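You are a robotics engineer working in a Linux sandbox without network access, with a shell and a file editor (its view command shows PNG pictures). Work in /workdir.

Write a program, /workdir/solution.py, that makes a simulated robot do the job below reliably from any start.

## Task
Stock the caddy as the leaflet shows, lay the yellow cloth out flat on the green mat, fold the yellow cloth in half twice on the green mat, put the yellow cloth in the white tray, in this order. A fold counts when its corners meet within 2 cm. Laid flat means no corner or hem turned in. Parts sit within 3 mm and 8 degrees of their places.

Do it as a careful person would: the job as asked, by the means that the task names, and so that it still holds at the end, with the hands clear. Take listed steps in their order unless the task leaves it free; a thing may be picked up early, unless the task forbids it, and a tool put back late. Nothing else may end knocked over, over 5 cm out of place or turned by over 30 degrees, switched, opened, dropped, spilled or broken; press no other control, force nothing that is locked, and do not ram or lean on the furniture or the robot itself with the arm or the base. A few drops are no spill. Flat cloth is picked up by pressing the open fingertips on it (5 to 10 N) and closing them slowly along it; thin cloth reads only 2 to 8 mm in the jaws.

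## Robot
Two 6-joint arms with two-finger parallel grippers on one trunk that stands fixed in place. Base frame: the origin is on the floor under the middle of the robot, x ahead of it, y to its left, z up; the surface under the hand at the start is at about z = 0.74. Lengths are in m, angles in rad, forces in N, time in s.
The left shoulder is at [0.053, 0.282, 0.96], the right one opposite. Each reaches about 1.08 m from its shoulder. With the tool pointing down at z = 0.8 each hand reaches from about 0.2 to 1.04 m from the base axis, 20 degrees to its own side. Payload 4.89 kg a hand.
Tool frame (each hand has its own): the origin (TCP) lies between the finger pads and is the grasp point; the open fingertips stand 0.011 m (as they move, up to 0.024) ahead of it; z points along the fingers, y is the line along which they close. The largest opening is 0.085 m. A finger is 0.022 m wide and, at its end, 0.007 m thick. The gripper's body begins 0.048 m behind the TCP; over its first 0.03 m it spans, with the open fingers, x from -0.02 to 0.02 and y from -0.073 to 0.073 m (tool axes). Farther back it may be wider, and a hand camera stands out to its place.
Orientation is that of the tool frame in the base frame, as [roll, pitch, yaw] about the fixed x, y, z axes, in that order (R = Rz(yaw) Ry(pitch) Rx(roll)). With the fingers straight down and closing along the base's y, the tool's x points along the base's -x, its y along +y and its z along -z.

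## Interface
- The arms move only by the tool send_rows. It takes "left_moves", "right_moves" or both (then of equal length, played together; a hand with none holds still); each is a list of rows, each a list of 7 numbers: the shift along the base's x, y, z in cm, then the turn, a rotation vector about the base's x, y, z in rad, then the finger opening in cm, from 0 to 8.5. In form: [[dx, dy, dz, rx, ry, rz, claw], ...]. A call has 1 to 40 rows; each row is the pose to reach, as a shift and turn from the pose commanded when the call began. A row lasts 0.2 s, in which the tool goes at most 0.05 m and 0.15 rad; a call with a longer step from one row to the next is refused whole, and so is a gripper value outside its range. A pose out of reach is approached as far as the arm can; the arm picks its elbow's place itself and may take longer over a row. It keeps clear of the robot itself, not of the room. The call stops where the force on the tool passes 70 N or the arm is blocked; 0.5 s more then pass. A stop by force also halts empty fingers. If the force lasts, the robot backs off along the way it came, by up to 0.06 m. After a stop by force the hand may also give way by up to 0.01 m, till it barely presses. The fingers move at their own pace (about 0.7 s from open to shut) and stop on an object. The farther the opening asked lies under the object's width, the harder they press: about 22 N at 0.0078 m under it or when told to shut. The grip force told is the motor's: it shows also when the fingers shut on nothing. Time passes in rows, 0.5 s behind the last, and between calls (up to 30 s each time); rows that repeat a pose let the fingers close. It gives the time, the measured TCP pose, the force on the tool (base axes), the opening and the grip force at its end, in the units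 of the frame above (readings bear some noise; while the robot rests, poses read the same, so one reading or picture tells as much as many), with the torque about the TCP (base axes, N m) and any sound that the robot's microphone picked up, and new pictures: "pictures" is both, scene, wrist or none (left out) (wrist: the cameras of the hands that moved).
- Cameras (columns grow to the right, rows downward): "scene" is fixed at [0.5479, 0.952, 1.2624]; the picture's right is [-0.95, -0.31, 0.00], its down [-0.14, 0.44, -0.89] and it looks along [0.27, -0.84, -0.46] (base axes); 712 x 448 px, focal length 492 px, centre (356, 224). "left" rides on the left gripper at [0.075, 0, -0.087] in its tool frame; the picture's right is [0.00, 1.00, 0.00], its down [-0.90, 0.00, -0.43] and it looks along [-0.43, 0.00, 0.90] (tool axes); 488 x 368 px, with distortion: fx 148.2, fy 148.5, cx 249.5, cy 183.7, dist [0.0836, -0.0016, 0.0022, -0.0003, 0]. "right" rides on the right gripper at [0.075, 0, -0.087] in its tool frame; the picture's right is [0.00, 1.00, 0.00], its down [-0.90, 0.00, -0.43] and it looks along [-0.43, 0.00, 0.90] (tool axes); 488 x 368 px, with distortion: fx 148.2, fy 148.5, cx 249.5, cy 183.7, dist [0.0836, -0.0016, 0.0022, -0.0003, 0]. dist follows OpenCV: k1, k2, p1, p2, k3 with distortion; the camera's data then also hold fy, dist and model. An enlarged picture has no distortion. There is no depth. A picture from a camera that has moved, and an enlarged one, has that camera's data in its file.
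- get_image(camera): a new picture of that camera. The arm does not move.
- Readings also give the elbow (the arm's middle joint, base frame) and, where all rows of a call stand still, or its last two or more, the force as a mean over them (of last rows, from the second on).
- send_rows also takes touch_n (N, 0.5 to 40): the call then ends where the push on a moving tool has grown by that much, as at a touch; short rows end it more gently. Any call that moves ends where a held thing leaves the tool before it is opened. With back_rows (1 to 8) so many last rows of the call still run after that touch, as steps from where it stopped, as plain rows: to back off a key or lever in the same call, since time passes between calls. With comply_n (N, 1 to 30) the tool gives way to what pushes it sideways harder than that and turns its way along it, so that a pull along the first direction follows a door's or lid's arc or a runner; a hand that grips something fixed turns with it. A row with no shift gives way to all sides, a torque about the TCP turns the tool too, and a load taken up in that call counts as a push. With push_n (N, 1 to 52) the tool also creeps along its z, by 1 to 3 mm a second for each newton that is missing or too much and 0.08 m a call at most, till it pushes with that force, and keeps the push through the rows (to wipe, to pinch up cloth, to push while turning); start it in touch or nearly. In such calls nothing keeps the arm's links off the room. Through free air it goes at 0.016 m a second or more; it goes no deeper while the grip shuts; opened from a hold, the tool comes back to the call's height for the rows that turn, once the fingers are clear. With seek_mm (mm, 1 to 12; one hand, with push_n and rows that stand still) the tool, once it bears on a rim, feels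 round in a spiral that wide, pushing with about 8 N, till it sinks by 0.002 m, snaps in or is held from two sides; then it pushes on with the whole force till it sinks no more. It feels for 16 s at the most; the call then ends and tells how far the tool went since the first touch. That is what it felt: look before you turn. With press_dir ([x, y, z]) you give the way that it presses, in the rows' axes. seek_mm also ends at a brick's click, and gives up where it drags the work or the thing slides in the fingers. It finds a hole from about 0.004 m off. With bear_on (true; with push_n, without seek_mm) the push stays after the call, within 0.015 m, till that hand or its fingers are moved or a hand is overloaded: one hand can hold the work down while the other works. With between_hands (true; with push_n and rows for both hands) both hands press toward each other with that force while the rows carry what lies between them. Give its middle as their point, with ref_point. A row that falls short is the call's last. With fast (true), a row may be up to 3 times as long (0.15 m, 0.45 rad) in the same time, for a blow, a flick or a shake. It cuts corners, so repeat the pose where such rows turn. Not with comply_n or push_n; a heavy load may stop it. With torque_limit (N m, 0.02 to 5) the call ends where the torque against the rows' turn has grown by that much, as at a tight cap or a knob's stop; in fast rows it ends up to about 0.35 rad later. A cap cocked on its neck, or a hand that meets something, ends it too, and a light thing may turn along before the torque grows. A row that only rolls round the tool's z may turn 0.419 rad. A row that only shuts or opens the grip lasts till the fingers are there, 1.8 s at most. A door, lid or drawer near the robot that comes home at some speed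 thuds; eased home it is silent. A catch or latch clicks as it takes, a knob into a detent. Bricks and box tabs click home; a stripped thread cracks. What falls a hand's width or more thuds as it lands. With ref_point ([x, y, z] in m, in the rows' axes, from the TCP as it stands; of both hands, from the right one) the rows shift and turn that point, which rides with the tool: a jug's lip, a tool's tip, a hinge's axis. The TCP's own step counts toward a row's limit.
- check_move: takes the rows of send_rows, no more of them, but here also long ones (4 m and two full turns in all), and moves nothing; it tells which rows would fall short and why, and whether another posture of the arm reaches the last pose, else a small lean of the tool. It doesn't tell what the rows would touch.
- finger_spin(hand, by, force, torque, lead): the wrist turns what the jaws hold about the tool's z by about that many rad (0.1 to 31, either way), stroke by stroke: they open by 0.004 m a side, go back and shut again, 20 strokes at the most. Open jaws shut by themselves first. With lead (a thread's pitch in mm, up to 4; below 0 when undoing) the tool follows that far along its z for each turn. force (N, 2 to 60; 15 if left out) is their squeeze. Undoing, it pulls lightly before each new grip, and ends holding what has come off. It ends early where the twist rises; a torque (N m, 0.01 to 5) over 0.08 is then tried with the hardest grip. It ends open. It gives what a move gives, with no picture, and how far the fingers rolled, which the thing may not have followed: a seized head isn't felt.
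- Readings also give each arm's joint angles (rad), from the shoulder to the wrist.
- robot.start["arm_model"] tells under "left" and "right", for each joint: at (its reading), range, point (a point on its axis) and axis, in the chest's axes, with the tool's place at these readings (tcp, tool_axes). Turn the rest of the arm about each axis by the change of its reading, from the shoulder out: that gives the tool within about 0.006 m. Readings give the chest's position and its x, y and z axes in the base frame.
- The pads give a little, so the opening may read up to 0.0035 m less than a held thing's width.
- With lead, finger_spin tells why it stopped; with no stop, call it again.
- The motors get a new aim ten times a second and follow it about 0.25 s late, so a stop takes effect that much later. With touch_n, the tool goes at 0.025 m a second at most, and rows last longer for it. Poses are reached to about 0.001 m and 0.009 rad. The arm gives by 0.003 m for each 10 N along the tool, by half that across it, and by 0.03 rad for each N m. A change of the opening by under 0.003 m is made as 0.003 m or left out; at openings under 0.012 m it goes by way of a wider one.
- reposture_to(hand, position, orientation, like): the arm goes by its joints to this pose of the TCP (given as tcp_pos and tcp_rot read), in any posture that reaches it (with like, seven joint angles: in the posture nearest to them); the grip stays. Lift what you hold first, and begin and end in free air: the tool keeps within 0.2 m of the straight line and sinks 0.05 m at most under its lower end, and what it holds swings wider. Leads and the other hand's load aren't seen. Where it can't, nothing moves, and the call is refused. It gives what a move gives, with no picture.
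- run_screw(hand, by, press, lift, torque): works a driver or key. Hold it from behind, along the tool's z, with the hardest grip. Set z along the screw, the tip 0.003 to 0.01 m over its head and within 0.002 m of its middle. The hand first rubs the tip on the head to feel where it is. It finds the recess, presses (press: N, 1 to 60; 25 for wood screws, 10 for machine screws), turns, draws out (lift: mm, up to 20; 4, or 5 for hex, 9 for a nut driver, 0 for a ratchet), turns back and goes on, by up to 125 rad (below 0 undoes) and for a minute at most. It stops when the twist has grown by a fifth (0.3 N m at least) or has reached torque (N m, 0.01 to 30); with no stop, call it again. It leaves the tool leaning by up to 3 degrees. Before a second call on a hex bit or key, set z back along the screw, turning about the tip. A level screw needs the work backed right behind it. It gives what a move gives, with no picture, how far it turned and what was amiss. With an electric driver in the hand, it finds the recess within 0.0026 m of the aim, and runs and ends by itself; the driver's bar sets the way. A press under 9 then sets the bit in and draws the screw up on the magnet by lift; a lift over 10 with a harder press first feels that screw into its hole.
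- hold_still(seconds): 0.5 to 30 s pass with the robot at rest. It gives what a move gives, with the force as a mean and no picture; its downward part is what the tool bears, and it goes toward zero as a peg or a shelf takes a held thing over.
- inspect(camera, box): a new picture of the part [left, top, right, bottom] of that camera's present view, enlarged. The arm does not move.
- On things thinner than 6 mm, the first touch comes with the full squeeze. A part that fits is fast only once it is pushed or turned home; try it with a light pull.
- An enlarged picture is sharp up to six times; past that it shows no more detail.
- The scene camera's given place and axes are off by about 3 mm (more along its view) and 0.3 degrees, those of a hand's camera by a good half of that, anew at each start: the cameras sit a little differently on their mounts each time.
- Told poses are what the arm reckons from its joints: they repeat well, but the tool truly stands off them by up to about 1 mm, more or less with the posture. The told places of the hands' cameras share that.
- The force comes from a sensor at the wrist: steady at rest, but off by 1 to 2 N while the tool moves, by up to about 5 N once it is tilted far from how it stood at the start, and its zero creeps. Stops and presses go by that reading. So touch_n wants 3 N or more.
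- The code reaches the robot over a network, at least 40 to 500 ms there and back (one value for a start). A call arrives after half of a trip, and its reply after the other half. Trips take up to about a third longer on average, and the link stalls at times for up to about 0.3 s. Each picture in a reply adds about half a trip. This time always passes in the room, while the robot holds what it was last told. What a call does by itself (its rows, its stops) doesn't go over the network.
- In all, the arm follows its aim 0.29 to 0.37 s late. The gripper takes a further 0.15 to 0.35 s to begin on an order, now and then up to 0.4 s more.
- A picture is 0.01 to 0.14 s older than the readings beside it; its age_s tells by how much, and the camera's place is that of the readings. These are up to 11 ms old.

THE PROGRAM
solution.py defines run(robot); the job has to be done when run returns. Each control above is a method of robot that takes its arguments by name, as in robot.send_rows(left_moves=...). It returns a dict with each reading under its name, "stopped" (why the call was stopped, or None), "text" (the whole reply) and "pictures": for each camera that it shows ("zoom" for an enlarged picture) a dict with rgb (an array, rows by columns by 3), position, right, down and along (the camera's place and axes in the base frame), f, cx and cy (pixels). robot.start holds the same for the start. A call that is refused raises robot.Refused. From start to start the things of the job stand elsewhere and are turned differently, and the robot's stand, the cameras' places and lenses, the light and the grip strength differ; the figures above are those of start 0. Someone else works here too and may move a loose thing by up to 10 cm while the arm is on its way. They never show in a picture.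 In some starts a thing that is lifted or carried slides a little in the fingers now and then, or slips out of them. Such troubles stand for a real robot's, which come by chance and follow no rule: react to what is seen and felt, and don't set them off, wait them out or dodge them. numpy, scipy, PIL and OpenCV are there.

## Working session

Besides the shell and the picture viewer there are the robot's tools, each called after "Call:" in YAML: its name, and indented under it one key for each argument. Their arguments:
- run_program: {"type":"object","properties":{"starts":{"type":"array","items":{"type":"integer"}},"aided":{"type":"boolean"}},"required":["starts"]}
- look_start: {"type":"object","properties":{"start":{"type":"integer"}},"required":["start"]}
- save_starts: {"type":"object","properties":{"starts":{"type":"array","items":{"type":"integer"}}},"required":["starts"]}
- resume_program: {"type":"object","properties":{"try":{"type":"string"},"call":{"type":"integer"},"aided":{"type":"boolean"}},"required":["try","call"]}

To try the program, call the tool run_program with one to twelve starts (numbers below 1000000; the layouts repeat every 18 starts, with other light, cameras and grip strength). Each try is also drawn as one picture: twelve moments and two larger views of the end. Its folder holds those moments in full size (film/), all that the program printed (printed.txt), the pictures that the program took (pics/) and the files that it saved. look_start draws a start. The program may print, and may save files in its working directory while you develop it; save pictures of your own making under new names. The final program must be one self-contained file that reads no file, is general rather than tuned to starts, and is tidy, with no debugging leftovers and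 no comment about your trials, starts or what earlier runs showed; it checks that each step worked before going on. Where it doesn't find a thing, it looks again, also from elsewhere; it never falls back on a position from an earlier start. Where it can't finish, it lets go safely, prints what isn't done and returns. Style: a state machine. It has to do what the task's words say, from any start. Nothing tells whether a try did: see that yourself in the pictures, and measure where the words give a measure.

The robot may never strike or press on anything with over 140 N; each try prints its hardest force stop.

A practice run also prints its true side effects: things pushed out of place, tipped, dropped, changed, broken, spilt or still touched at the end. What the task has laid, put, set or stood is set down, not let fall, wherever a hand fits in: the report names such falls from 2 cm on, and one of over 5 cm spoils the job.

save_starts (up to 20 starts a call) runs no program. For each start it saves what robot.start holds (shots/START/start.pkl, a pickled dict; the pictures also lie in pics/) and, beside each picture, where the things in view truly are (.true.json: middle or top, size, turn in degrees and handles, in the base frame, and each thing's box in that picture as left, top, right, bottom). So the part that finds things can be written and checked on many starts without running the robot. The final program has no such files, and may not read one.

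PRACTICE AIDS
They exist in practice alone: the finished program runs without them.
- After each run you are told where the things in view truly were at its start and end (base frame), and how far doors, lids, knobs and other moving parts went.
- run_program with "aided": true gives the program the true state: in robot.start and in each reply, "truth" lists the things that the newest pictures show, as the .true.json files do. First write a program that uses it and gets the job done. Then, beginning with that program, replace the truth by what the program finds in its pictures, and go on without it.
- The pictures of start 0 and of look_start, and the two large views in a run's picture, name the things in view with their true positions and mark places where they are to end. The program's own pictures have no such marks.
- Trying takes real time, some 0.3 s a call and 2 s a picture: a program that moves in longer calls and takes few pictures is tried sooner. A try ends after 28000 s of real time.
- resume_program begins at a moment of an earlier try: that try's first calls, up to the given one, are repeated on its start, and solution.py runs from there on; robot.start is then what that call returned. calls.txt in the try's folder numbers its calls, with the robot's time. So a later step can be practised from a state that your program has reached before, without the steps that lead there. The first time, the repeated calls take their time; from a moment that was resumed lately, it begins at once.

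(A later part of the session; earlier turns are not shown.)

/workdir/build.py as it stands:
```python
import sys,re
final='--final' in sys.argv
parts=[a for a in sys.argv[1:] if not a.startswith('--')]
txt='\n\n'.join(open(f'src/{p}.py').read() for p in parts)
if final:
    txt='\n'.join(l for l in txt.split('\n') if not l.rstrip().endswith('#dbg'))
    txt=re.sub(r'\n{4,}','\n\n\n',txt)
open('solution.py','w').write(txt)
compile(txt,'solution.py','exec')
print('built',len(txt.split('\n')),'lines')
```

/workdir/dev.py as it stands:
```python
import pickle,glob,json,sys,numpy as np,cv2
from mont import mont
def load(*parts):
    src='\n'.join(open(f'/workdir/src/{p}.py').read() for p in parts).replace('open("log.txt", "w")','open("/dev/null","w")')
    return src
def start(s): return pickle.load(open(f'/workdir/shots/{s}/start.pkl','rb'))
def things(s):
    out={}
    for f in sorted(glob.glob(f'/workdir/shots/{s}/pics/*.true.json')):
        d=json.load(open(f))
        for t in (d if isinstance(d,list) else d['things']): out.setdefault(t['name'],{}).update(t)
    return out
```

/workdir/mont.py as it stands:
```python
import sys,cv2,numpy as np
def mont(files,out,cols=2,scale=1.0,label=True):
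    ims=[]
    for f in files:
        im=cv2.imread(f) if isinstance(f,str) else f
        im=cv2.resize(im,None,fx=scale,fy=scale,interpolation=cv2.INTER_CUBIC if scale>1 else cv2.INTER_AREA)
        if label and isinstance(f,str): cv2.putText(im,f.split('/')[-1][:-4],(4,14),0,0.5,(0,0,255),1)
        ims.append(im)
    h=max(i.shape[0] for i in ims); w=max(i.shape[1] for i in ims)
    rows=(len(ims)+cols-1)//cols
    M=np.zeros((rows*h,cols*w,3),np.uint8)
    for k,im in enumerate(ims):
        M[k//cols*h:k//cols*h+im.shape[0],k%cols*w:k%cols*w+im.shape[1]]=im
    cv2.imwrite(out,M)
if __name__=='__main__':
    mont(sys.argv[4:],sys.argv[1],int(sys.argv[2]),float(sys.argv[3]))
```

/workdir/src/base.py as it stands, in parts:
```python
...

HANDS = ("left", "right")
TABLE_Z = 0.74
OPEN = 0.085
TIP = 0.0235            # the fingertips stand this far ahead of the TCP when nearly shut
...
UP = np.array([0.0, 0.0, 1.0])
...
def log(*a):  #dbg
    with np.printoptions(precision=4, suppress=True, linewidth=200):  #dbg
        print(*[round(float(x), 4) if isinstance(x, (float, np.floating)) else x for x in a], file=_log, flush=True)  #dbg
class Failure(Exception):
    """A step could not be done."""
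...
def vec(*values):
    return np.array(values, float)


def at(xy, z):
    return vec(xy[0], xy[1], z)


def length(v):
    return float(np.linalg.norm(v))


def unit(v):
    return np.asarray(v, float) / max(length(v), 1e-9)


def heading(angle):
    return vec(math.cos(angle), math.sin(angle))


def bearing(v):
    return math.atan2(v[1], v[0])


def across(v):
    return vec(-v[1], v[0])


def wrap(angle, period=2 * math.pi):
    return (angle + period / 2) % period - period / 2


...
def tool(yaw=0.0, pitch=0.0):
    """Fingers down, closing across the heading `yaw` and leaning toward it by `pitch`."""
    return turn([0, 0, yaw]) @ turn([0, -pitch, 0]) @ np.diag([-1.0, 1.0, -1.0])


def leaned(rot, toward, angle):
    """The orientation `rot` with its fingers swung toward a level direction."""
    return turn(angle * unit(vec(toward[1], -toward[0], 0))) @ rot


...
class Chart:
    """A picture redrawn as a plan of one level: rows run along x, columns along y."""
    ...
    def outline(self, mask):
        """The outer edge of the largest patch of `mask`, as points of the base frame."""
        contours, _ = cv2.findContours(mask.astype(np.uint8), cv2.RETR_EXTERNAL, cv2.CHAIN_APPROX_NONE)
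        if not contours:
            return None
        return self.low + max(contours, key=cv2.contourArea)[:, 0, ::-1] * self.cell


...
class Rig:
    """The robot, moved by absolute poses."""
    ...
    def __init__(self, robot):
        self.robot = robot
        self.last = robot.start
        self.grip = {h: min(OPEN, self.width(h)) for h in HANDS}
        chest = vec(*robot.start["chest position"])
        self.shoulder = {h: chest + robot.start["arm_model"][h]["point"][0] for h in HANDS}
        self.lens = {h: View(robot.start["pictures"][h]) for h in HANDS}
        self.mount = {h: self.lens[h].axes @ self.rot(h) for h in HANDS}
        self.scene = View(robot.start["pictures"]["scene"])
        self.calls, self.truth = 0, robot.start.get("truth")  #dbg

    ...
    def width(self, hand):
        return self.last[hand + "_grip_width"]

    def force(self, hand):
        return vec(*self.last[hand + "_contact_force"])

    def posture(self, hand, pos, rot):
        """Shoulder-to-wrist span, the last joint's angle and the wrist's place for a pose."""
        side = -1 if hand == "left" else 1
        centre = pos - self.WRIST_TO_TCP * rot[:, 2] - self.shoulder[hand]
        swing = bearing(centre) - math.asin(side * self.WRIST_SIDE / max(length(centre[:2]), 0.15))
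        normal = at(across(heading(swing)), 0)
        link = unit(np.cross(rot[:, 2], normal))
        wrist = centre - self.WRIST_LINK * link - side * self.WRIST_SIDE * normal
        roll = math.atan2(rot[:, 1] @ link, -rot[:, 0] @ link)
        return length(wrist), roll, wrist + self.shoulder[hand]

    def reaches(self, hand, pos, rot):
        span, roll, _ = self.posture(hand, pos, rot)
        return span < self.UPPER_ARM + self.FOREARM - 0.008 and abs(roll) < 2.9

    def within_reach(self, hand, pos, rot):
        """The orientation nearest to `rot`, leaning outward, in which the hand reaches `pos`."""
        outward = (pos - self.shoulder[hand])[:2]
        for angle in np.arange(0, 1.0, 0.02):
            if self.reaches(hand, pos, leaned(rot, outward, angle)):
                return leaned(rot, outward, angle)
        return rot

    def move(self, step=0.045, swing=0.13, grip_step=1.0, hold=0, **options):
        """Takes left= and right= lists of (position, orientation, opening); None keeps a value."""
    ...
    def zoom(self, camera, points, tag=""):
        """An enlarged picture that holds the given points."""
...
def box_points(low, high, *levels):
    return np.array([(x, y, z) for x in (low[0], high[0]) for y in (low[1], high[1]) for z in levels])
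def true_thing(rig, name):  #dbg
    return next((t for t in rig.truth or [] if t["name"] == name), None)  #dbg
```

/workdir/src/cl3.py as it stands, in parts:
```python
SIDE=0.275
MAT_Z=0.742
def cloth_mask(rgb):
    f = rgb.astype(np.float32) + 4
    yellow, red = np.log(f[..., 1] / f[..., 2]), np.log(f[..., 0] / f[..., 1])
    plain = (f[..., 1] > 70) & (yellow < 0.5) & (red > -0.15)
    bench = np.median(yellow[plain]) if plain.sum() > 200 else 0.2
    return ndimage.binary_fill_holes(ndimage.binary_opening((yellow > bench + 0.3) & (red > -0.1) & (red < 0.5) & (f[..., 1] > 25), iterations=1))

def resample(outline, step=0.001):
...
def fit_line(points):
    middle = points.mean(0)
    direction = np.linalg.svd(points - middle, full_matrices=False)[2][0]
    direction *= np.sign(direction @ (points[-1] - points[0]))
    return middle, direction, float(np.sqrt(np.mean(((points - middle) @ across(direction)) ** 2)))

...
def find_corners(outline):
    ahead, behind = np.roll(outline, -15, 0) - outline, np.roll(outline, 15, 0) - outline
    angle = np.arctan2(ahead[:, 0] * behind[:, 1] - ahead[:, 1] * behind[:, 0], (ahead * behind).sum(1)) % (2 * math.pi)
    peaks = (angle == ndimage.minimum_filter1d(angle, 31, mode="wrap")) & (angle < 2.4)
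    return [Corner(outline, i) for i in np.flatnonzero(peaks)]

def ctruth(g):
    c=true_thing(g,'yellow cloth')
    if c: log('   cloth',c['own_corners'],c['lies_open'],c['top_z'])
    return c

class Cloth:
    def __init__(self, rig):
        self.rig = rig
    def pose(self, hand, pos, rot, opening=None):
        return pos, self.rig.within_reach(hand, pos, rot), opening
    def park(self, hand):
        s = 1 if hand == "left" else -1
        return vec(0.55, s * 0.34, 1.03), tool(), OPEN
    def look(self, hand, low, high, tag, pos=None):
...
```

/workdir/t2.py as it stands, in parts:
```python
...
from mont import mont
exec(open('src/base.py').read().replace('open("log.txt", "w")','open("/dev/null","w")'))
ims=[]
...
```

View /workdir/tmp/m.png

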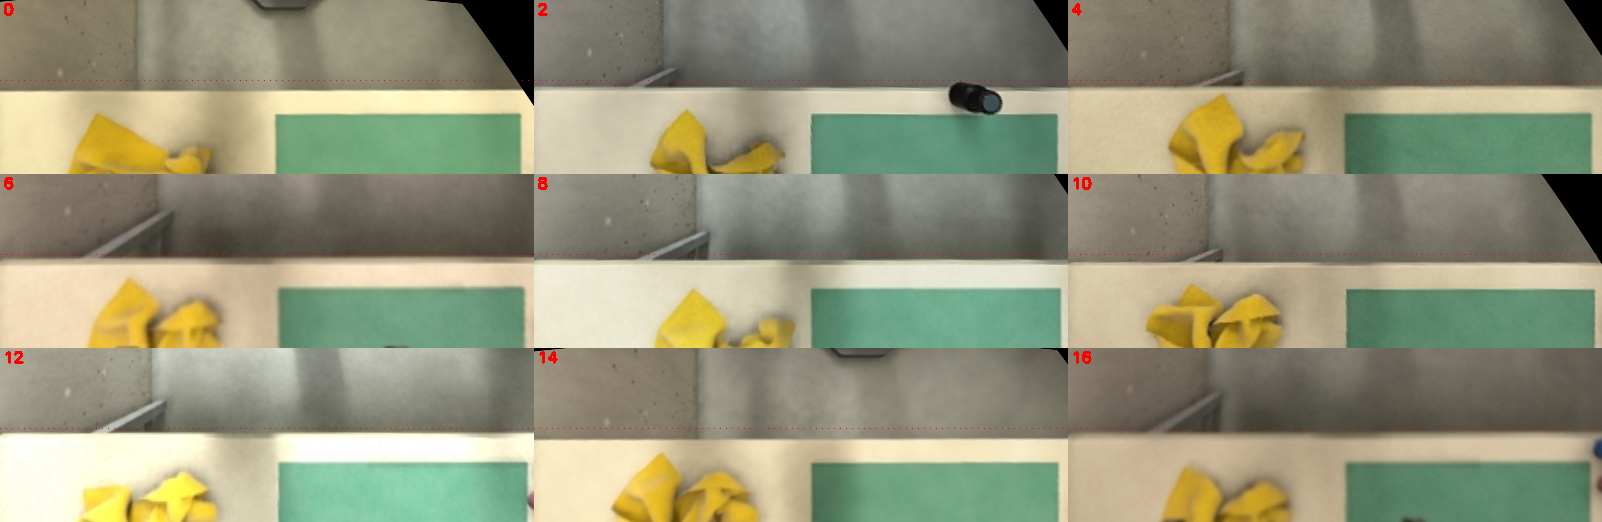

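```bash
cd /workdir && python3 - <<'EOF'
s=open('src/cl3.py').read()
open('src/clv.py','w').write(s[:s.index('class Cloth:')])
EOF
cat > src/cl4.py <<'EOF'
SIDES = {"left": 1, "right": -1}
OVERHANG = 0.032


def facing(hand, lean):
    """Fingers closing along x, swung forward by `lean`, with the camera on the outer side."""
    return leaned(tool(-SIDES[hand] * math.pi / 2), (1, 0), lean)


class Cloth:
    def __init__(self, rig, mat, edge):
        self.rig, self.mat, self.edge = rig, mat, edge

    def pose(self, hand, pos, rot, opening=None):
        return pos, self.rig.within_reach(hand, pos, rot), opening

    def tip(self, hand):
        return self.rig.pos(hand) + TIP * self.rig.rot(hand)[:, 2]

    def by_tip(self, hand, tip, rot, opening=None):
        rot = self.rig.within_reach(hand, tip - TIP * rot[:, 2], rot)
        return tip - TIP * rot[:, 2], rot, opening

    def go(self, **ways):
        options = {k: ways.pop(k) for k in list(ways) if k not in HANDS}
        stop = self.rig.move(**{h: [self.by_tip(h, *w) for w in way] for h, way in ways.items()}, **options)
        if stop:
            raise Failure(stop)

    def park(self, hand):
        return vec(0.55, SIDES[hand] * 0.34, 1.03), tool(), OPEN

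    def look(self, hand, low, high, tag, pos=None, rot=None):
        rig = self.rig
        middle = (vec(*low) + vec(*high)) / 2
        pos = at(middle + vec(-0.05, 0), 1.03) if pos is None else pos
        rig.move(**{hand: [self.pose(hand, pos, tool(0, 0.2) if rot is None else rot, OPEN)]})
        chart = Chart(rig.zoom(hand, box_points(low, high, MAT_Z), tag), low, high, 0.743)
        self.truth = ctruth(rig)
        return resample(chart.outline(cloth_mask(chart.rgb)))

    def close(self, hand, tag):
        t = self.tip(hand)
        self.rig.zoom(hand, box_points(t[:2] - 0.04, t[:2] + 0.04, t[2] - 0.03, t[2] + 0.03), tag); ctruth(self.rig)

    def side(self, tag):
        self.rig.zoom('scene', box_points((self.edge - 0.1, self.mat[1] - 0.2), (self.edge + 0.35, self.mat[1] + 0.2), 0.7, 1.05), tag); ctruth(self.rig)

    def slide(self, shift, force=4, **spots):
        """Presses the fingertips on the cloth and draws it along."""
        rig = self.rig
        rots = {h: tool() for h in spots}
        self.go(**{h: [(at(p, 0.80), rots[h], 0.02), (at(p, 0.75), rots[h])] for h, p in spots.items()})
        press = dict(push_n=force, press_dir=[0, 0, -1])
        rig.move(**{h: [(None, None, None)] * 4 + [(rig.pos(h) + at(shift, 0), None, None)] for h in spots}, step=0.012, hold=1, **press)
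        rig.move(**{h: [(rig.pos(h) + 0.05 * UP, None, None)] for h in spots})

    def take_overhang(self, **ys):
        rig = self.rig
        rots = {h: facing(h, PAR['lean']) for h in ys}
        x, z = self.edge - 0.006, 0.737
        self.go(**{h: [(vec(x - 0.06, y, 0.86), facing(h, 0.5), 0.05), (vec(x - 0.06, y, z + 0.02), rots[h]), (vec(x - 0.045, y, z), rots[h]), (vec(x - 0.004, y, z), rots[h])] for h, y in ys.items()})
        for h in ys: self.close(h, 'pre')
        self.go(**{h: [(vec(x, y, 0.741), rots[h], 0.012), (vec(x, y, 0.741), rots[h], 0.0)] for h, y in ys.items()}, hold=2)
        for h in ys: self.close(h, 'grip')
        self.go(**{h: [(vec(x, y, 0.78), rots[h])] for h, y in ys.items()})
        log('EDGE', {h: (rig.width(h), rig.last[h + '_finger_force']) for h in ys})
        if any(rig.width(h) < 0.0008 for h in ys): raise Failure('missed')

    def pinch(self, opening=0.048, force=8, **spots):
        rig = self.rig
        poses = {}
        for h, (point, direction) in spots.items():
            yaw = wrap(bearing(direction) - math.pi / 2, math.pi)
            sign = np.sign(heading(yaw) @ (point - rig.shoulder[h][:2]))
            for pitch in np.arange(0, 0.7, 0.03):
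                rot = tool(yaw, sign * pitch)
                pos = at(point + sign * heading(yaw) * min(0.006, 0.04 * pitch), MAT_Z + 0.001 + 0.011 * math.sin(pitch)) - TIP * rot[:, 2]
                if rig.reaches(h, pos + 0.03 * UP, rot): break
            else: raise Failure('out of reach')
            poses[h] = pos, rot
        rig.move(**{h: [self.pose(h, p + 0.06 * UP, r, opening), (p + 0.03 * UP, r, None), (p + 0.006 * UP, r, None)] for h, (p, r) in poses.items()})
        press = dict(push_n=force, press_dir=[0, 0, -1])
        def go(ws, **k): rig.move(**{h: [(None, None, w) for w in ws] for h in poses}, **press, **k)
        go([opening] * 5)
        for f in (0.6, 0.3, 0): go([opening * f] * 2, grip_step=0.009)
        rig.move(**{h: [self.pose(h, rig.pos(h) + 0.025 * UP, rig.rot(h))] for h in poses}, step=0.013)
        log('PINCH', {h: (rig.width(h), rig.last[h + '_finger_force']) for h in poses})
        if any(rig.width(h) < 0.0008 for h in poses): raise Failure('missed')

    def pair(self, marks, span, y, rots, **options):
        self.go(**{h: [(vec(x, y + s * span / 2, z), rots[h]) for x, z in marks] for h, s in SIDES.items()}, **options)

    def release(self, hands, opening=0.02):
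        rig = self.rig
        rig.move(**{h: [(None, None, opening)] for h in hands}, hold=1)
        rig.move(**{h: [self.pose(h, rig.pos(h) - 0.04 * rig.rot(h)[:, 2], rig.rot(h)), self.pose(h, rig.pos(h) - 0.04 * rig.rot(h)[:, 2] + 0.06 * UP, rig.rot(h))] for h in hands})

    def level(self, h):
        return bearing(self.rig.rot(h)[:, 1]) - math.pi / 2

    def first_corner(self, low, high):
        rig = self.rig
        o = self.look('right', low, high, 'heap')
        cs = find_corners(o); log(cs)
        c = min(cs, key=lambda c: c.flaw)
        self.slide(vec(self.edge - OVERHANG - c.tip[0], 0), right=c.tip + unit(c.inward + vec(1, 0)) * 0.052)
        o = self.look('right', (self.edge - 0.07, c.tip[1] - 0.1), (self.edge + 0.1, c.tip[1] + 0.1), 'over', vec(self.edge + 0.0, c.tip[1], 0.86))
        out = o[o[:, 0] < self.edge - 0.006]; log('overhang', self.edge - o[:, 0].min())
        self.take_overhang(right=(out[:, 1].mean() + o[o[:, 0].argmin(), 1]) / 2)

    def kite(self):
        rig, mat = self.rig, self.mat
        x0 = mat[0] - 0.06; yC = mat[1] + 0.13
        p = self.tip('right')
        self.go(right=[(at(p[:2] + vec(0.06, 0), 0.92), facing('right', 0.5)), (at(p[:2] + vec(0.1, 0), 1.13), facing('right', 0)), (vec(x0, yC, 1.14), tool())], hold=3)
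        self.side('hang')
        self.go(right=[(vec(x0, yC - 0.43 * t, 1.14 - 0.375 * min(1, t * 1.05)), leaned(tool(), (0, 1), 0.7 * t)) for t in np.linspace(0, 1, 6)[1:]], step=0.035)
        A = self.tip('right')[:2]
        o = self.look('left', (x0 - 0.2, A[1] + 0.03), (x0 + 0.2, A[1] + 0.46), 'kite', vec(x0 - 0.05, A[1] + 0.36, 1.0))
        dist = np.linalg.norm(o - A, axis=1); i = dist.argmax(); C = o[i]; ax = unit(C - A)
        log('A', A, 'C', C, dist.max())
        best = []
        for s in (1, -1):
            n = 40
            while n < 150 and fit_line(o[(i + s * np.arange(12, n + 5)) % len(o)])[2] < 0.002: n += 5
            n = max(n, 110)
            seg = o[(i + s * np.arange(10, n)) % len(o)]
            P = seg[-28]; lat = (P - A) @ across(ax)
            best.append((n + 100 * abs(lat), P, fit_line(seg[-50:-5])[1], lat))
        log(best)
        _, P, e, lat = max(best, key=lambda b: b[0])
        n = across(e); n = n * np.sign(n @ (A - P))
        self.pinch(left=(P + n * 0.013, e))
        self.lat = lat

    def second_corner(self):
        rig, mat = self.rig, self.mat
        A, Pp = self.tip('right')[:2], self.tip('left')[:2]; span = length(Pp - A)
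        rots = {'left': tool(self.level('left') + wrap(math.pi / 2 - bearing(Pp - A))), 'right': rig.rot('right')}
        y = mat[1] - 0.02
        self.pair([(A[0], 0.82)], span - 0.01, (A[1] + Pp[1]) / 2, rots)
        self.pair([(A[0] - 0.03, 0.97), (self.edge - 0.05, 1.02)], span, y, rots, hold=2)
        self.side('hangAP')
        xe = self.edge - OVERHANG + SIDE ** 2 / (span + 0.03) - 0.008
        self.pair([(self.edge - 0.05, 0.90), (self.edge + 0.05, 0.81), (xe - 0.04, 0.765), (xe, 0.76)], span, y, rots, step=0.035)
        self.release(['left'], 0.03)
        A = self.tip('right')[:2]
        for k in range(3):
            o = self.look('left', (self.edge - 0.08, A[1] - 0.03), (A[0] + 0.04, A[1] + 0.40), 'tri', vec(self.edge + 0.03, A[1] + 0.22, 0.96))
            D = o[o[:, 0].argmin()]
            cs = find_corners(o); log(cs, [round(length(c.tip - A), 3) for c in cs], 'overhang', self.edge - D[0])
            if self.edge - D[0] > OVERHANG - 0.008: break
            c = min(cs, key=lambda c: length(c.tip - D))
            shift = vec(self.edge - OVERHANG - D[0], 0)
            self.go(right=[(self.tip('right') + at(shift, 0.01), rig.rot('right'))])
            self.slide(shift, left=D + unit(c.inward + vec(1, 0)) * 0.052)
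            A = self.tip('right')[:2]
        out = o[o[:, 0] < self.edge - 0.006]
        self.take_overhang(left=(out[:, 1].mean() + D[1]) / 2)

    def first_lay(self):
        rig, mat = self.rig, self.mat
        A, D = self.tip('right'), self.tip('left'); log('span', length(A - D))
        span = SIDE - 0.035
        mid = (A + D) / 2
        inward = {'left': leaned(facing('left', 0), (0, -1), 0.6), 'right': leaned(tool(math.pi / 2 * np.sign(self.lat)), (0, 1), 0.6)}
        self.go(left=[(at(D[:2] + vec(0.02, 0), 0.84), facing('left', 0.7))], right=[(at(A[:2], 0.84), rig.rot('right'))])
        self.pair([(mid[0], 0.98)], span - 0.02, mid[1], inward)
        self.pair([(self.edge - 0.05, 1.05)], span, mat[1], inward, hold=2)
        self.side('hangAD')
        xe = self.edge - OVERHANG + SIDE - 0.025
        self.pair([(self.edge - 0.05, 0.92), (self.edge + 0.06, 0.82), (xe - 0.04, 0.772), (xe, 0.765)], span, mat[1], inward, step=0.035)
        self.release(HANDS)

    def survey(self, tag):
        rig, mat = self.rig, self.mat
        rig.move(left=[self.park('left')], right=[self.pose('right', vec(mat[0] - 0.12, mat[1] - 0.06, 1.0), tool(0, 0.2), OPEN)])
        o = self.look('right', (self.edge - 0.07, mat[1] - 0.24), mat + 0.23, tag)
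        cs = find_corners(o); log(tag, cs, 'area', cv2.contourArea((o * 1000).astype(np.float32)))
        m = o.mean(0)
        return o, {k: max(cs, key=lambda c: (c.tip - m) @ vec(*k)) for k in ((1, 1), (1, -1), (-1, 1), (-1, -1))}

    def second_lay(self, q):
        rig, mat = self.rig, self.mat
        near = {h: q[-1, s].tip for h, s in SIDES.items()}
        shift = vec(self.edge - OVERHANG - max(p[0] for p in near.values()), 0)
        log('near', near, shift)
        if shift[0] < -0.008:
            self.slide(shift, **{h: near[h] + vec(0.05, -s * 0.03) for h, s in SIDES.items()})
        self.take_overhang(**{h: near[h][1] - s * 0.014 for h, s in SIDES.items()})
        span = length(self.tip('left') - self.tip('right')); log('span', span)
        self.pair([(self.edge + 0.05, 0.88)], span, mat[1], {h: facing(h, 0.7) for h in HANDS})
        rots = {h: facing(h, 0.0) for h in HANDS}
        self.pair([(mat[0] - 0.02, 1.05)], span, mat[1], rots, hold=2)
        for k in range(8):
            pull = (rig.force('right')[1] - rig.force('left')[1]) / 2; log('pull', span, pull)
            if pull > 2: break
            span += 0.005
            self.pair([(mat[0] - 0.02, 1.05)], span, mat[1], rots, hold=2)
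        self.side('hangBC')
        xs = mat[0] + 0.175; xe = mat[0] - 0.135
        self.pair([(xs, 1.02)], span, mat[1], {h: facing(h, 0.35) for h in HANDS}, hold=2)
        self.go(**{h: [(vec(xs + (xe - xs) * t, mat[1] + s * span / 2, 1.02 - 0.265 * min(1, t * 1.1)), facing(h, 0.35 + 0.45 * t)) for t in np.linspace(0, 1, 6)[1:]] for h, s in SIDES.items()}, step=0.035)
        self.release(HANDS)
EOF
cat > src/exp7.py <<'EOF'
PAR=dict(lean=1.35)
def run(robot):
    g=Rig(robot)
    g.move(right=[(vec(0.68,-0.2,1.03),tool(0,0.2),OPEN)],left=[(vec(0.55,0.34,1.03),tool(),OPEN)],pictures='wrist'); g.truth=g.last['truth']
    mat=vec(*true_thing(g,'green mat')['top'])[:2]
    w=Cloth(g,mat,mat[0]-0.226)
    try:
        w.first_corner((0.55,mat[1]-0.55),(0.98,mat[1]-0.12))
        w.kite()
        w.second_corner()
        w.first_lay()
        o,q=w.survey('lay1')
        w.second_lay(q)
        o,q=w.survey('lay2')
    except Exception as e:
        import traceback; log(traceback.format_exc()); print(repr(e)[:200])
EOF
python3 build.py base clv cl4 exp7
```

```text
built 525 lines
```

Call:
run_program:
  starts: [0,1,6,9]
  aided: true

```text
start 0: the program ran to its end; ended at 16 s after 9 calls; force stops 0; side effects: none; picture: runs/009_start0/film.png
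truly, at the start (base frame, m): air blower middle [0.714, 0.305, 0.802], turned -87.0 degrees; acetone dropper middle [0.736, 0.206, 0.785], turned 82.0 degrees; alcohol dropper middle [0.827, 0.185, 0.785], turned 103.0 degrees; swab tube middle [0.786, 0.275, 0.787], turned 131.0 degrees; inspection loupe middle [0.674, 0.237, 0.763], turned -80.0 degrees; lens tissue pack middle [0.709, 0.521, 0.771], turned 114.0 degrees; finger cot tub middle [0.777, 0.381, 0.765], turned -3.0 degrees; lens brush middle [0.696, 0.436, 0.786], turned -100.0 degrees; yellow cloth middle [0.731, -0.386, 0.759], its own corners [[0.697, -0.3, 0.741], [0.743, -0.351, 0.741], [0.735, -0.356, 0.778], [0.627, -0.472, 0.741]], 29% lying open; green mat top [0.82, -0.02, 0.742], turned -90.0 degrees; white tray top [0.999, -0.338, 0.744], turned -70.0 degrees; white tray middle [0.999, -0.338, 0.752], turned -70.0 degrees; cleaning caddy middle [0.89, 0.34, 0.754], turned -90.0 degrees
truly, at the end (base frame, m): air blower middle [0.714, 0.305, 0.802], turned -87.0 degrees; acetone dropper middle [0.736, 0.206, 0.785], turned 82.0 degrees; alcohol dropper middle [0.827, 0.185, 0.785], turned 103.0 degrees; swab tube middle [0.786, 0.275, 0.787], turned 131.0 degrees; inspection loupe middle [0.674, 0.237, 0.763], turned -80.0 degrees; lens tissue pack middle [0.709, 0.521, 0.771], turned 114.0 degrees; finger cot tub middle [0.777, 0.381, 0.765], turned -3.0 degrees; lens brush middle [0.696, 0.436, 0.786], turned -100.0 degrees; yellow cloth middle [0.705, -0.392, 0.755], its own corners [[0.7, -0.297, 0.741], [0.743, -0.351, 0.741], [0.716, -0.366, 0.761], [0.565, -0.473, 0.727]], 37% lying open; green mat top [0.82, -0.02, 0.742], turned -90.0 degrees; white tray top [0.999, -0.338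, 0.744], turned -70.0 degrees; cleaning caddy middle [0.89, 0.34, 0.754], turned -90.0 degrees
Failure('stopped in row 18 (right hand): the arm was blocked (forearm on something outside); the commanded pose is now the measured one')

start 1: the program ran to its end; ended at 16 s after 9 calls; force stops 0; side effects: none; picture: runs/009_start1/film.png
truly, at the start (base frame, m): air blower middle [0.829, 0.534, 0.802], turned 78.0 degrees; acetone dropper middle [0.76, 0.582, 0.785], turned 126.0 degrees; alcohol dropper middle [0.748, 0.435, 0.785], turned -114.0 degrees; swab tube middle [0.816, 0.217, 0.787], turned 15.0 degrees; inspection loupe middle [0.782, 0.289, 0.763], turned -80.0 degrees; lens tissue pack middle [0.706, 0.213, 0.771], turned -151.0 degrees; finger cot tub middle [0.784, 0.362, 0.765], turned 28.0 degrees; lens brush middle [0.805, 0.416, 0.786], turned -81.0 degrees; yellow cloth middle [0.774, -0.375, 0.757], its own corners [[0.737, -0.29, 0.75], [0.803, -0.334, 0.741], [0.824, -0.336, 0.752], [0.682, -0.425, 0.741]], 24% lying open; white tray top [1.061, -0.327, 0.744], turned -83.0 degrees
truly, at the end (base frame, m): air blower middle [0.829, 0.534, 0.802], turned 78.0 degrees; acetone dropper middle [0.76, 0.582, 0.785], turned 126.0 degrees; alcohol dropper middle [0.748, 0.435, 0.785], turned -114.0 degrees; swab tube middle [0.816, 0.217, 0.787], turned 15.0 degrees; inspection loupe middle [0.782, 0.289, 0.763], turned -80.0 degrees; lens tissue pack middle [0.706, 0.213, 0.771], turned -151.0 degrees; finger cot tub middle [0.784, 0.362, 0.765], turned 28.0 degrees; lens brush middle [0.805, 0.416, 0.786], turned -81.0 degrees; yellow cloth middle [0.742, -0.381, 0.755], its own corners [[0.741, -0.286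, 0.748], [0.799, -0.34, 0.741], [0.807, -0.362, 0.769], [0.618, -0.427, 0.728]], 29% lying open; green mat top [0.87, -0.02, 0.742], turned -90.0 degrees; white tray top [1.061, -0.327, 0.744], turned -83.0 degrees
Failure('stopped in row 20 (right hand): the arm was blocked; the commanded pose is now the measured one')

start 6: the program ran to its end; ended at 18 s after 9 calls; force stops 0; side effects: none; picture: runs/009_start6/film.png
truly, at the start (base frame, m): air blower middle [0.932, 0.526, 0.802], turned -87.0 degrees; acetone dropper middle [0.836, 0.424, 0.785], turned 69.0 degrees; alcohol dropper middle [0.761, 0.556, 0.785], turned -146.0 degrees; swab tube middle [0.687, 0.313, 0.787], turned -136.0 degrees; inspection loupe middle [0.747, 0.28, 0.763], turned 89.0 degrees; lens tissue pack middle [0.83, 0.284, 0.771], turned -103.0 degrees; finger cot tub middle [0.745, 0.198, 0.765], turned -87.0 degrees; lens brush middle [0.691, 0.266, 0.786], turned -101.0 degrees; yellow cloth middle [0.766, -0.376, 0.757], its own corners [[0.73, -0.285, 0.746], [0.806, -0.333, 0.743], [0.811, -0.349, 0.77], [0.663, -0.429, 0.741]], 30% lying open; green mat top [0.87, -0.02, 0.742], turned -90.0 degrees; white tray top [1.028, -0.371, 0.744], turned -73.0 degrees; cleaning caddy middle [0.94, 0.34, 0.754], turned -90.0 degrees
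truly, at the end (base frame, m): air blower middle [0.932, 0.526, 0.802], turned -87.0 degrees; acetone dropper middle [0.836, 0.424, 0.785], turned 69.0 degrees; alcohol dropper middle [0.761, 0.556, 0.785], turned -146.0 degrees; swab tube middle [0.687, 0.313, 0.787], turned -136.0 degrees; inspection loupe middle [0.747, 0.28, 0.763], turned 89.0 degrees; lens tissue pack middle [0.83, 0.284, 0.771], turned -103.0 degrees; finger cot tub middle [0.745, 0.198, 0.765], turned -87.0 degrees; lens brush middle [0.691, 0.266, 0.786], turned -101.0 degrees; yellow cloth middle [0.745, -0.38, 0.755], its own corners [[0.731, -0.284, 0.748], [0.805, -0.334, 0.743], [0.801, -0.371, 0.78], [0.615, -0.431, 0.735]], 36% lying open; green mat top [0.87, -0.02, 0.742], turned -90.0 degrees; white tray top [1.028, -0.371, 0.744], turned -73.0 degrees
Failure('stopped in row 20 (right hand): the arm was blocked; the commanded pose is now the measured one')

start 9: the program ran to its end; ended at 20 s after 13 calls; force stops 0; side effects: none; picture: runs/009_start9/film.png
truly, at the start (base frame, m): air blower middle [0.709, 0.272, 0.802], turned 57.0 degrees; acetone dropper middle [0.805, 0.45, 0.785], turned -109.0 degrees; alcohol dropper middle [0.752, 0.354, 0.785], turned 64.0 degrees; swab tube middle [0.7, 0.594, 0.787], turned 168.0 degrees; inspection loupe middle [0.832, 0.269, 0.763], turned 149.0 degrees; lens tissue pack middle [0.827, 0.598, 0.771], turned 101.0 degrees; finger cot tub middle [0.727, 0.415, 0.765], turned 109.0 degrees; lens brush middle [0.819, 0.521, 0.786], turned -87.0 degrees; yellow cloth middle [0.787, -0.271, 0.758], its own corners [[0.751, -0.176, 0.741], [0.821, -0.203, 0.743], [0.835, -0.226, 0.755], [0.692,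 -0.365, 0.741]], 26% lying open; green mat top [0.87, 0.03, 0.742], turned -90.0 degrees; white tray top [1.056, -0.307, 0.744], turned -88.0 degrees
truly, at the end (base frame, m): air blower middle [0.709, 0.272, 0.802], turned 57.0 degrees; acetone dropper middle [0.805, 0.45, 0.785], turned -109.0 degrees; alcohol dropper middle [0.752, 0.354, 0.785], turned 64.0 degrees; swab tube middle [0.7, 0.594, 0.787], turned 168.0 degrees; inspection loupe middle [0.832, 0.269, 0.763], turned 149.0 degrees; lens tissue pack middle [0.827, 0.598, 0.771], turned 101.0 degrees; finger cot tub middle [0.727, 0.415, 0.765], turned 109.0 degrees; lens brush middle [0.819, 0.521, 0.786], turned -87.0 degrees; yellow cloth middle [0.754, -0.279, 0.755], its own corners [[0.753, -0.174, 0.741], [0.821, -0.203, 0.744], [0.819, -0.256, 0.777], [0.615, -0.36, 0.717]], 35% lying open; green mat top [0.87, 0.03, 0.742], turned -90.0 degrees; white tray top [1.056, -0.307, 0.744], turned -88.0 degrees
Failure('missed')
```

```bash
cd /workdir; cut -c1-220 runs/009_start0/log.txt | tail -9; cut -c1-220 runs/009_start9/log.txt | tail -12; python3 - <<'EOF'
from dev import *
ims=[cv2.imread(sorted(glob.glob(f'runs/009_start{s}/film/*'))[-1]) for s in (0,9)]
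print(sorted(glob.glob('runs/009_start0/film/*'))[-4:], ims[0].shape)
for f in sorted(glob.glob('runs/009_start9/z*.pkl'))[1:]: ims.append(pickle.load(open(f,'rb'))['pic']['rgb'][:,:,::-1].copy())
ims=[cv2.resize(i,(560,400)) for i in ims]
mont(ims,'tmp/m.png',3,1.0)
EOF
```

```text
    self.take_overhang(right=(out[:, 1].mean() + o[o[:, 0].argmin(), 1]) / 2)
    ~~~~~~~~~~~~~~~~~~^^^^^^^^^^^^^^^^^^^^^^^^^^^^^^^^^^^^^^^^^^^^^^^^^^^^^^^
  File "solution.py", line 363, in take_overhang
    self.go(**{h: [(vec(x - 0.06, y, 0.86), facing(h, 0.5), 0.05), (vec(x - 0.06, y, z + 0.02), rots[h]), (vec(x - 0.045, y, z), rots[h]), (vec(x - 0.004, y, z), rots[h])] for h, y in ys.items()})
    ~~~~~~~^^^^^^^^^^^^^^^^^^^^^^^^^^^^^^^^^^^^^^^^^^^^^^^^^^^^^^^^^^^^^^^^^^^^^^^^^^^^^^^^^^^^^^^^^^^^^^^^^^^^^^^^^^^^^^^^^^^^^^^^^^^^^^^^^^^^^^^^^^^^^^^^^^^^^^^^^^^^^^^^^^^^^^^^^^^^^^^^^^^^^^^^^
  File "solution.py", line 329, in go
    raise Failure(stop)
<run_path>.Failure: stopped in row 18 (right hand): the arm was blocked (forearm on something outside); the commanded pose is now the measured one

Traceback (most recent call last):
  File "solution.py", line 516, in run
    w.first_corner((0.55,mat[1]-0.55),(0.98,mat[1]-0.12))
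    ~~~~~~~~~~~~~~^^^^^^^^^^^^^^^^^^^^^^^^^^^^^^^^^^^^^^^
  File "solution.py", line 411, in first_corner
    self.take_overhang(right=(out[:, 1].mean() + o[o[:, 0].argmin(), 1]) / 2)
    ~~~~~~~~~~~~~~~~~~^^^^^^^^^^^^^^^^^^^^^^^^^^^^^^^^^^^^^^^^^^^^^^^^^^^^^^^
  File "solution.py", line 369, in take_overhang
    if any(rig.width(h) < 0.0008 for h in ys): raise Failure('missed')
                                               ^^^^^^^^^^^^^^^^^^^^^^^
<run_path>.Failure: missed

['runs/009_start0/film/08_16s.png', 'runs/009_start0/film/09_16s.png', 'runs/009_start0/film/10_16s.png', 'runs/009_start0/film/11_16s.png'] (400, 640, 3)
```

View /workdir/tmp/m.png

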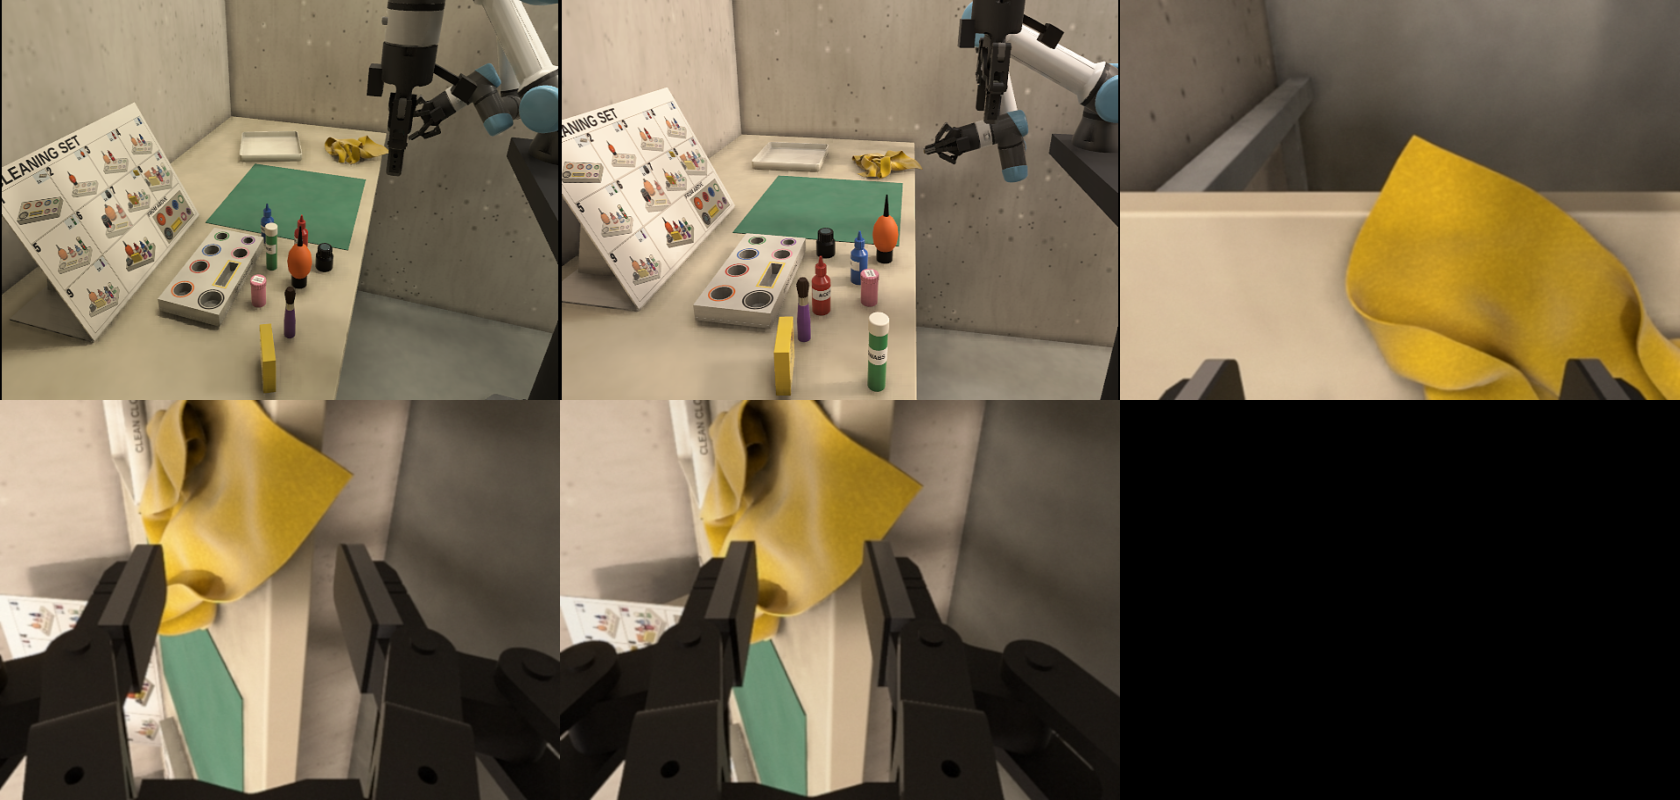

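```bash
cd /workdir && for s in 0 1 6 9; do grep -A0 "#9 \|#11 \|#13 \|overhang" runs/009_start$s/log.txt | grep -v File | cut -c1-420 | head -4; done; tail -5 runs/009_start9/calls.txt | cut -c1-200; python3 - <<'EOF'
from dev import *
d=start(0)
print(json.dumps(d['arm_model']['right']))
d=pickle.load(open(sorted(glob.glob('runs/009_start9/z*pre.pkl'))[0],'rb'))
print(d['last']['text'])
EOF
```

```text
overhang 0.0326
  #9 t=16.2 r:[0.5124, -0.4549, 0.8263] F[2.1, -1.0, -1.1] w0.0504 g0.2 right hand out of reach, approached as far as the arm can: row 17 (row 17: the arm would meet the robot's body; short by 0.005 m and 0.035 rad) the right forearm leant on something, up to 84 N hardest press of base, trunk or arm so far: 56 N stops so far: 1 stopped in row 18 (right hand): the arm was blocked (forearm on something outside); the co
--
    self.take_overhang(right=(out[:, 1].mean() + o[o[:, 0].argmin(), 1]) / 2)
overhang 0.0293
  #9 t=15.9 r:[0.5598, -0.4313, 0.7961] F[1.4, -0.3, -0.2] w0.05 g0.1 right hand out of reach, approached as far as the arm can: row 19 (row 19: joint 4 at its end (1 is at the shoulder); short by 0.008 m and 0.052 rad) the right forearm leant on something, up to 75 N stops so far: 1 stopped in row 20 (right hand): the arm was blocked; the commanded pose is now the measured one
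--
    self.take_overhang(right=(out[:, 1].mean() + o[o[:, 0].argmin(), 1]) / 2)
overhang 0.0309
  #9 t=18.3 r:[0.5606, -0.4264, 0.7947] F[-0.4, 2.9, 0.1] w0.0504 g0.1 right hand out of reach, approached as far as the arm can: row 19 (row 19: joint 4 at its end (1 is at the shoulder); short by 0.008 m and 0.052 rad) the right forearm leant on something, up to 45 N stops so far: 1 stopped in row 20 (right hand): the arm was blocked; the commanded pose is now the measured one
--
    self.take_overhang(right=(out[:, 1].mean() + o[o[:, 0].argmin(), 1]) / 2)
overhang 0.0358
  #9 t=16.2 r:[0.5586, -0.3525, 0.7873] F[-0.6, -2.6, 6.0] w0.0505 g0.1 right hand out of reach, approached as far as the arm can: row 19 (row 19: joint 4 at its end (1 is at the shoulder); short by 0.008 m and 0.052 rad)
--
  #11 t=18.1 r:[0.5695, -0.3519, 0.781] F[-0.4, -2.7, 5.7] w0.0314 g0.1 right hand out of reach, approached as far as the arm can: row 1 (row 1: joint 4 at its end (1 is at the shoulder); short by 0.022 m and 0.07 rad)
9 16.2 s send_rows
10 16.3 s inspect
11 18.1 s send_rows
12 18.2 s inspect
13 20.2 s send_rows
{"at": [-0.01065, 0.32254, 0.0, 1.50203, 1.82579, 1.57062, -0.011], "range": [[-2.96706, 2.96706], [-1.65806, 1.95477], [0.0, 0.0], [0.03491, 2.86234], [-1.15192, 4.76475], [-2.96706, 2.96706], [-3.05433, 3.05433]], "point": [[0.06, -0.42, 0.0], [0.0615, -0.282, 0.0], [0.0615, -0.282, 0.0], [0.1948, -0.4144, 0.4031], [0.5742, -0.4185, 0.3047], [0.5756, -0.2915, 0.3047], [0.6757, -0.2925, 0.2049]], "axis": [[0.0, 0.0, 1.0], [0.0107, 0.9999, 0.0], [0.0, 0.0, 0.0], [0.0107, 0.9999, 0.0], [-0.0107, -0.9999, 0.0], [-0.9999, 0.0107, -0.0014], [0.0014, 0.0002, -1.0]], "slides": [false, false, false, false, false, false, false], "tcp": [0.6759, -0.2925, 0.0628], "tool_axes": [[-1.0, -0.0003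, -0.0014], [-0.0003, 1.0, 0.0002], [0.0014, 0.0002, -1.0]]}
time: 16.2
left_tcp_pos: [0.5498, 0.34, 1.0302]
left_tcp_rot: [-3.141, 0.0, 3.142]
left_contact_force: [-0.5, 0.0, 0.6]
left_torque: [0.01, -0.05, -0.01]
left_grip_width: 0.0851
left_finger_force: 0.1
left_joint angles: [-0.112, 0.007, 0.0, 1.857, 1.862, 1.571, -0.112]
left_elbow: [0.0628, 0.413, 1.385]
right_tcp_pos: [0.5586, -0.3525, 0.7873]
right_tcp_rot: [-1.974, -0.002, -1.569]
right_contact_force: [-0.6, -2.6, 6.0]
right_torque: [0.13, 0.8, 0.24]
right_grip_width: 0.0505
right_finger_force: 0.1
right_joint angles: [-0.253, 1.127, 0.0, 2.473, 4.756, 1.337, -1.674]
right_elbow: [0.434, -0.509, 1.1419]
right hand out of reach, approached as far as the arm can: row 19 (row 19: joint 4 at its end (1 is at the shoulder); short by 0.008 m and 0.052 rad)
right joints allow a turn about the tool's z of: [4.712, -1.396]
chest position: [-0.0, -0.0001, 0.9601]
chest axes: [[1.0, 0.0, 0.0], [0.0, 1.0, -0.0001], [0.0, 0.0001, 1.0]]
```

```bash
cd /workdir && python3 - <<'EOF'
import re
s=open('src/base.py').read()
a=s.index("    def posture(self"); b=s.index("    def within_reach(")
s=s[:a]+'''    def joints(self, hand, pos, rot):
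        """The six joint angles for a pose, in the posture that the arm starts in; None out of reach."""
        side = -SIDES[hand]
        centre = pos - self.WRIST_TO_TCP * rot[:, 2] - self.shoulder[hand]
        swing = bearing(centre) - math.asin(side * self.WRIST_SIDE / max(length(centre[:2]), 0.15))
        ahead, normal = at(heading(swing), 0), at(across(heading(swing)), 0)
        link = unit(np.cross(rot[:, 2], normal))
        wrist = centre - self.WRIST_LINK * link - side * self.WRIST_SIDE * normal
        a, b, span = self.UPPER_ARM, self.FOREARM, length(wrist)
        if not 0.1 < span < a + b - 0.008:
            return None
        elbow = math.acos((span ** 2 - a * a - b * b) / (2 * a * b))
        lift = math.atan2(wrist @ ahead, wrist[2]) - math.atan2(b * math.sin(elbow), a + b * math.cos(elbow))
        return vec(swing, lift, elbow, lift + elbow + math.atan2(link[2], link @ ahead),
                   math.acos(side * -rot[:, 2] @ normal), math.atan2(rot[:, 1] @ link, -rot[:, 0] @ link))

    def reaches(self, hand, pos, rot):
        angles = self.joints(hand, pos, rot)
        low, high = self.ranges[hand].T
        return angles is not None and bool(np.all((angles > low + 0.05) & (angles < high - 0.05)))

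'''+s[b:]
s=s.replace('HANDS = ("left", "right")\n','HANDS = ("left", "right")\nSIDES = {"left": 1, "right": -1}\n')
s=s.replace('''        self.lens = {h''','''        self.ranges = {h: np.delete(robot.start["arm_model"][h]["range"], 2, 0) for h in HANDS}
        self.lens = {h''',1)
open('src/base.py','w').write(s)
EOF
python3 - <<'EOF'
from dev import *
exec(load('base'))
class R: pass
R.start=start(0); g=Rig(R)
np.set_printoptions(precision=3,suppress=True)
print(g.ranges['left'].T)
for f in ['runs/009_start9/z010_pre.pkl']+sorted(glob.glob('runs/007_start11/z*hang2.pkl'))[:1]+sorted(glob.glob('runs/008_start3/z*b.pkl'))[:2]:
    g.last=pickle.load(open(f,'rb'))['last']
    for h in HANDS: print(h,g.joints(h,g.pos(h),g.rot(h)),np.delete(g.last[h+'_joint angles'],2))
def facing(hand, lean,yaw=0): return leaned(tool(yaw-SIDES[hand] * math.pi / 2), heading(yaw), lean)
for h,ys in (('right',(-0.35,-0.3,-0.25,-0.2,-0.1,0)),('left',(0.2,0.15,0.1,0))):
  for y in ys:
    out=[]
    for e in (0.585,0.635):
        lam=max(l for l in np.arange(0.3,1.6,0.02) if g.reaches(h,vec(e-0.03,y,0.735)-TIP*facing(h,l)[:,2],facing(h,l)))
        q=g.joints(h,vec(e-0.03,y,0.735)-TIP*facing(h,lam)[:,2],facing(h,lam))
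        out+=[round(lam,2),q]
    print(h,y,*out)
EOF
```

```text
[[-2.967 -1.658  0.035 -1.152 -2.967 -3.054]
 [ 2.967  1.955  2.862  4.765  2.967  3.054]]
left [0.112 0.006 1.857 1.863 1.571 0.111] [-0.112  0.007  1.857  1.862  1.571 -0.112]
right [-0.252  1.128  2.473  4.757  1.803 -1.674] [-0.253  1.127  2.473  4.756  1.337 -1.674]
left [-0.246  0.826  0.571  1.393  1.577  1.332] [ 0.246  0.824  0.574  1.395  1.564 -1.332]
right [ 0.198  0.757  0.694  1.453  1.571 -1.375] [ 0.197  0.756  0.696  1.454  1.569 -1.375]
left [0.11  0.007 1.857 1.866 1.572 0.109] [-0.11   0.007  1.855  1.864  1.571 -0.108]
right [-0.363  0.564  1.844  2.414  1.569  0.906] [-0.363  0.564  1.845  2.414  1.573  0.906]
left [0.109 0.007 1.857 1.865 1.572 0.109] [-0.108  0.007  1.855  1.864  1.571 -0.108]
right [0.378 1.08  0.83  1.91  1.568 0.928] [0.379 1.08  0.829 1.909 1.573 0.929]
right -0.35 1.02 [-0.249  1.171  2.511  4.688  1.782 -1.703] 1.16 [-0.22   1.217  2.346  4.714  1.772 -1.66 ]
right -0.3 1.06 [-0.054  1.177  2.456  4.692  1.618 -1.597] 1.18 [-0.047  1.213  2.301  4.694  1.614 -1.589]
right -0.25 1.14 [ 0.136  1.208  2.368  4.713  1.447 -1.514] 1.24 [ 0.119  1.237  2.221  4.697  1.459 -1.532]
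right -0.2 1.22 [ 0.312  1.234  2.261  4.699  1.278 -1.46 ] 1.32 [ 0.274  1.274  2.114  4.699  1.306 -1.501]
right -0.1 1.44 [ 0.598  1.337  1.952  4.702  0.979 -1.482] 1.52 [ 0.532  1.381  1.811  4.704  1.04  -1.541]
right 0 1.58 [ 0.787  1.423  1.615  4.622  0.784 -1.58 ] 1.58 [ 0.715  1.432  1.539  4.554  0.856 -1.579]
left 0.2 1.22 [-0.312  1.234  2.261  4.699  1.278  1.46 ] 1.32 [-0.274  1.274  2.114  4.699  1.306  1.501]
left 0.15 1.32 [-0.467  1.276  2.125  4.692  1.119  1.446] 1.42 [-0.413  1.325  1.974  4.706  1.163  1.505]
left 0.1 1.44 [-0.598  1.337  1.952  4.702  0.979  1.482] 1.52 [-0.532  1.381  1.811  4.704  1.04   1.541]
left 0 1.58 [-0.787  1.423  1.615  4.622  0.784  1.58 ] 1.58 [-0.715  1.432  1.539  4.554  0.856  1.579]
```

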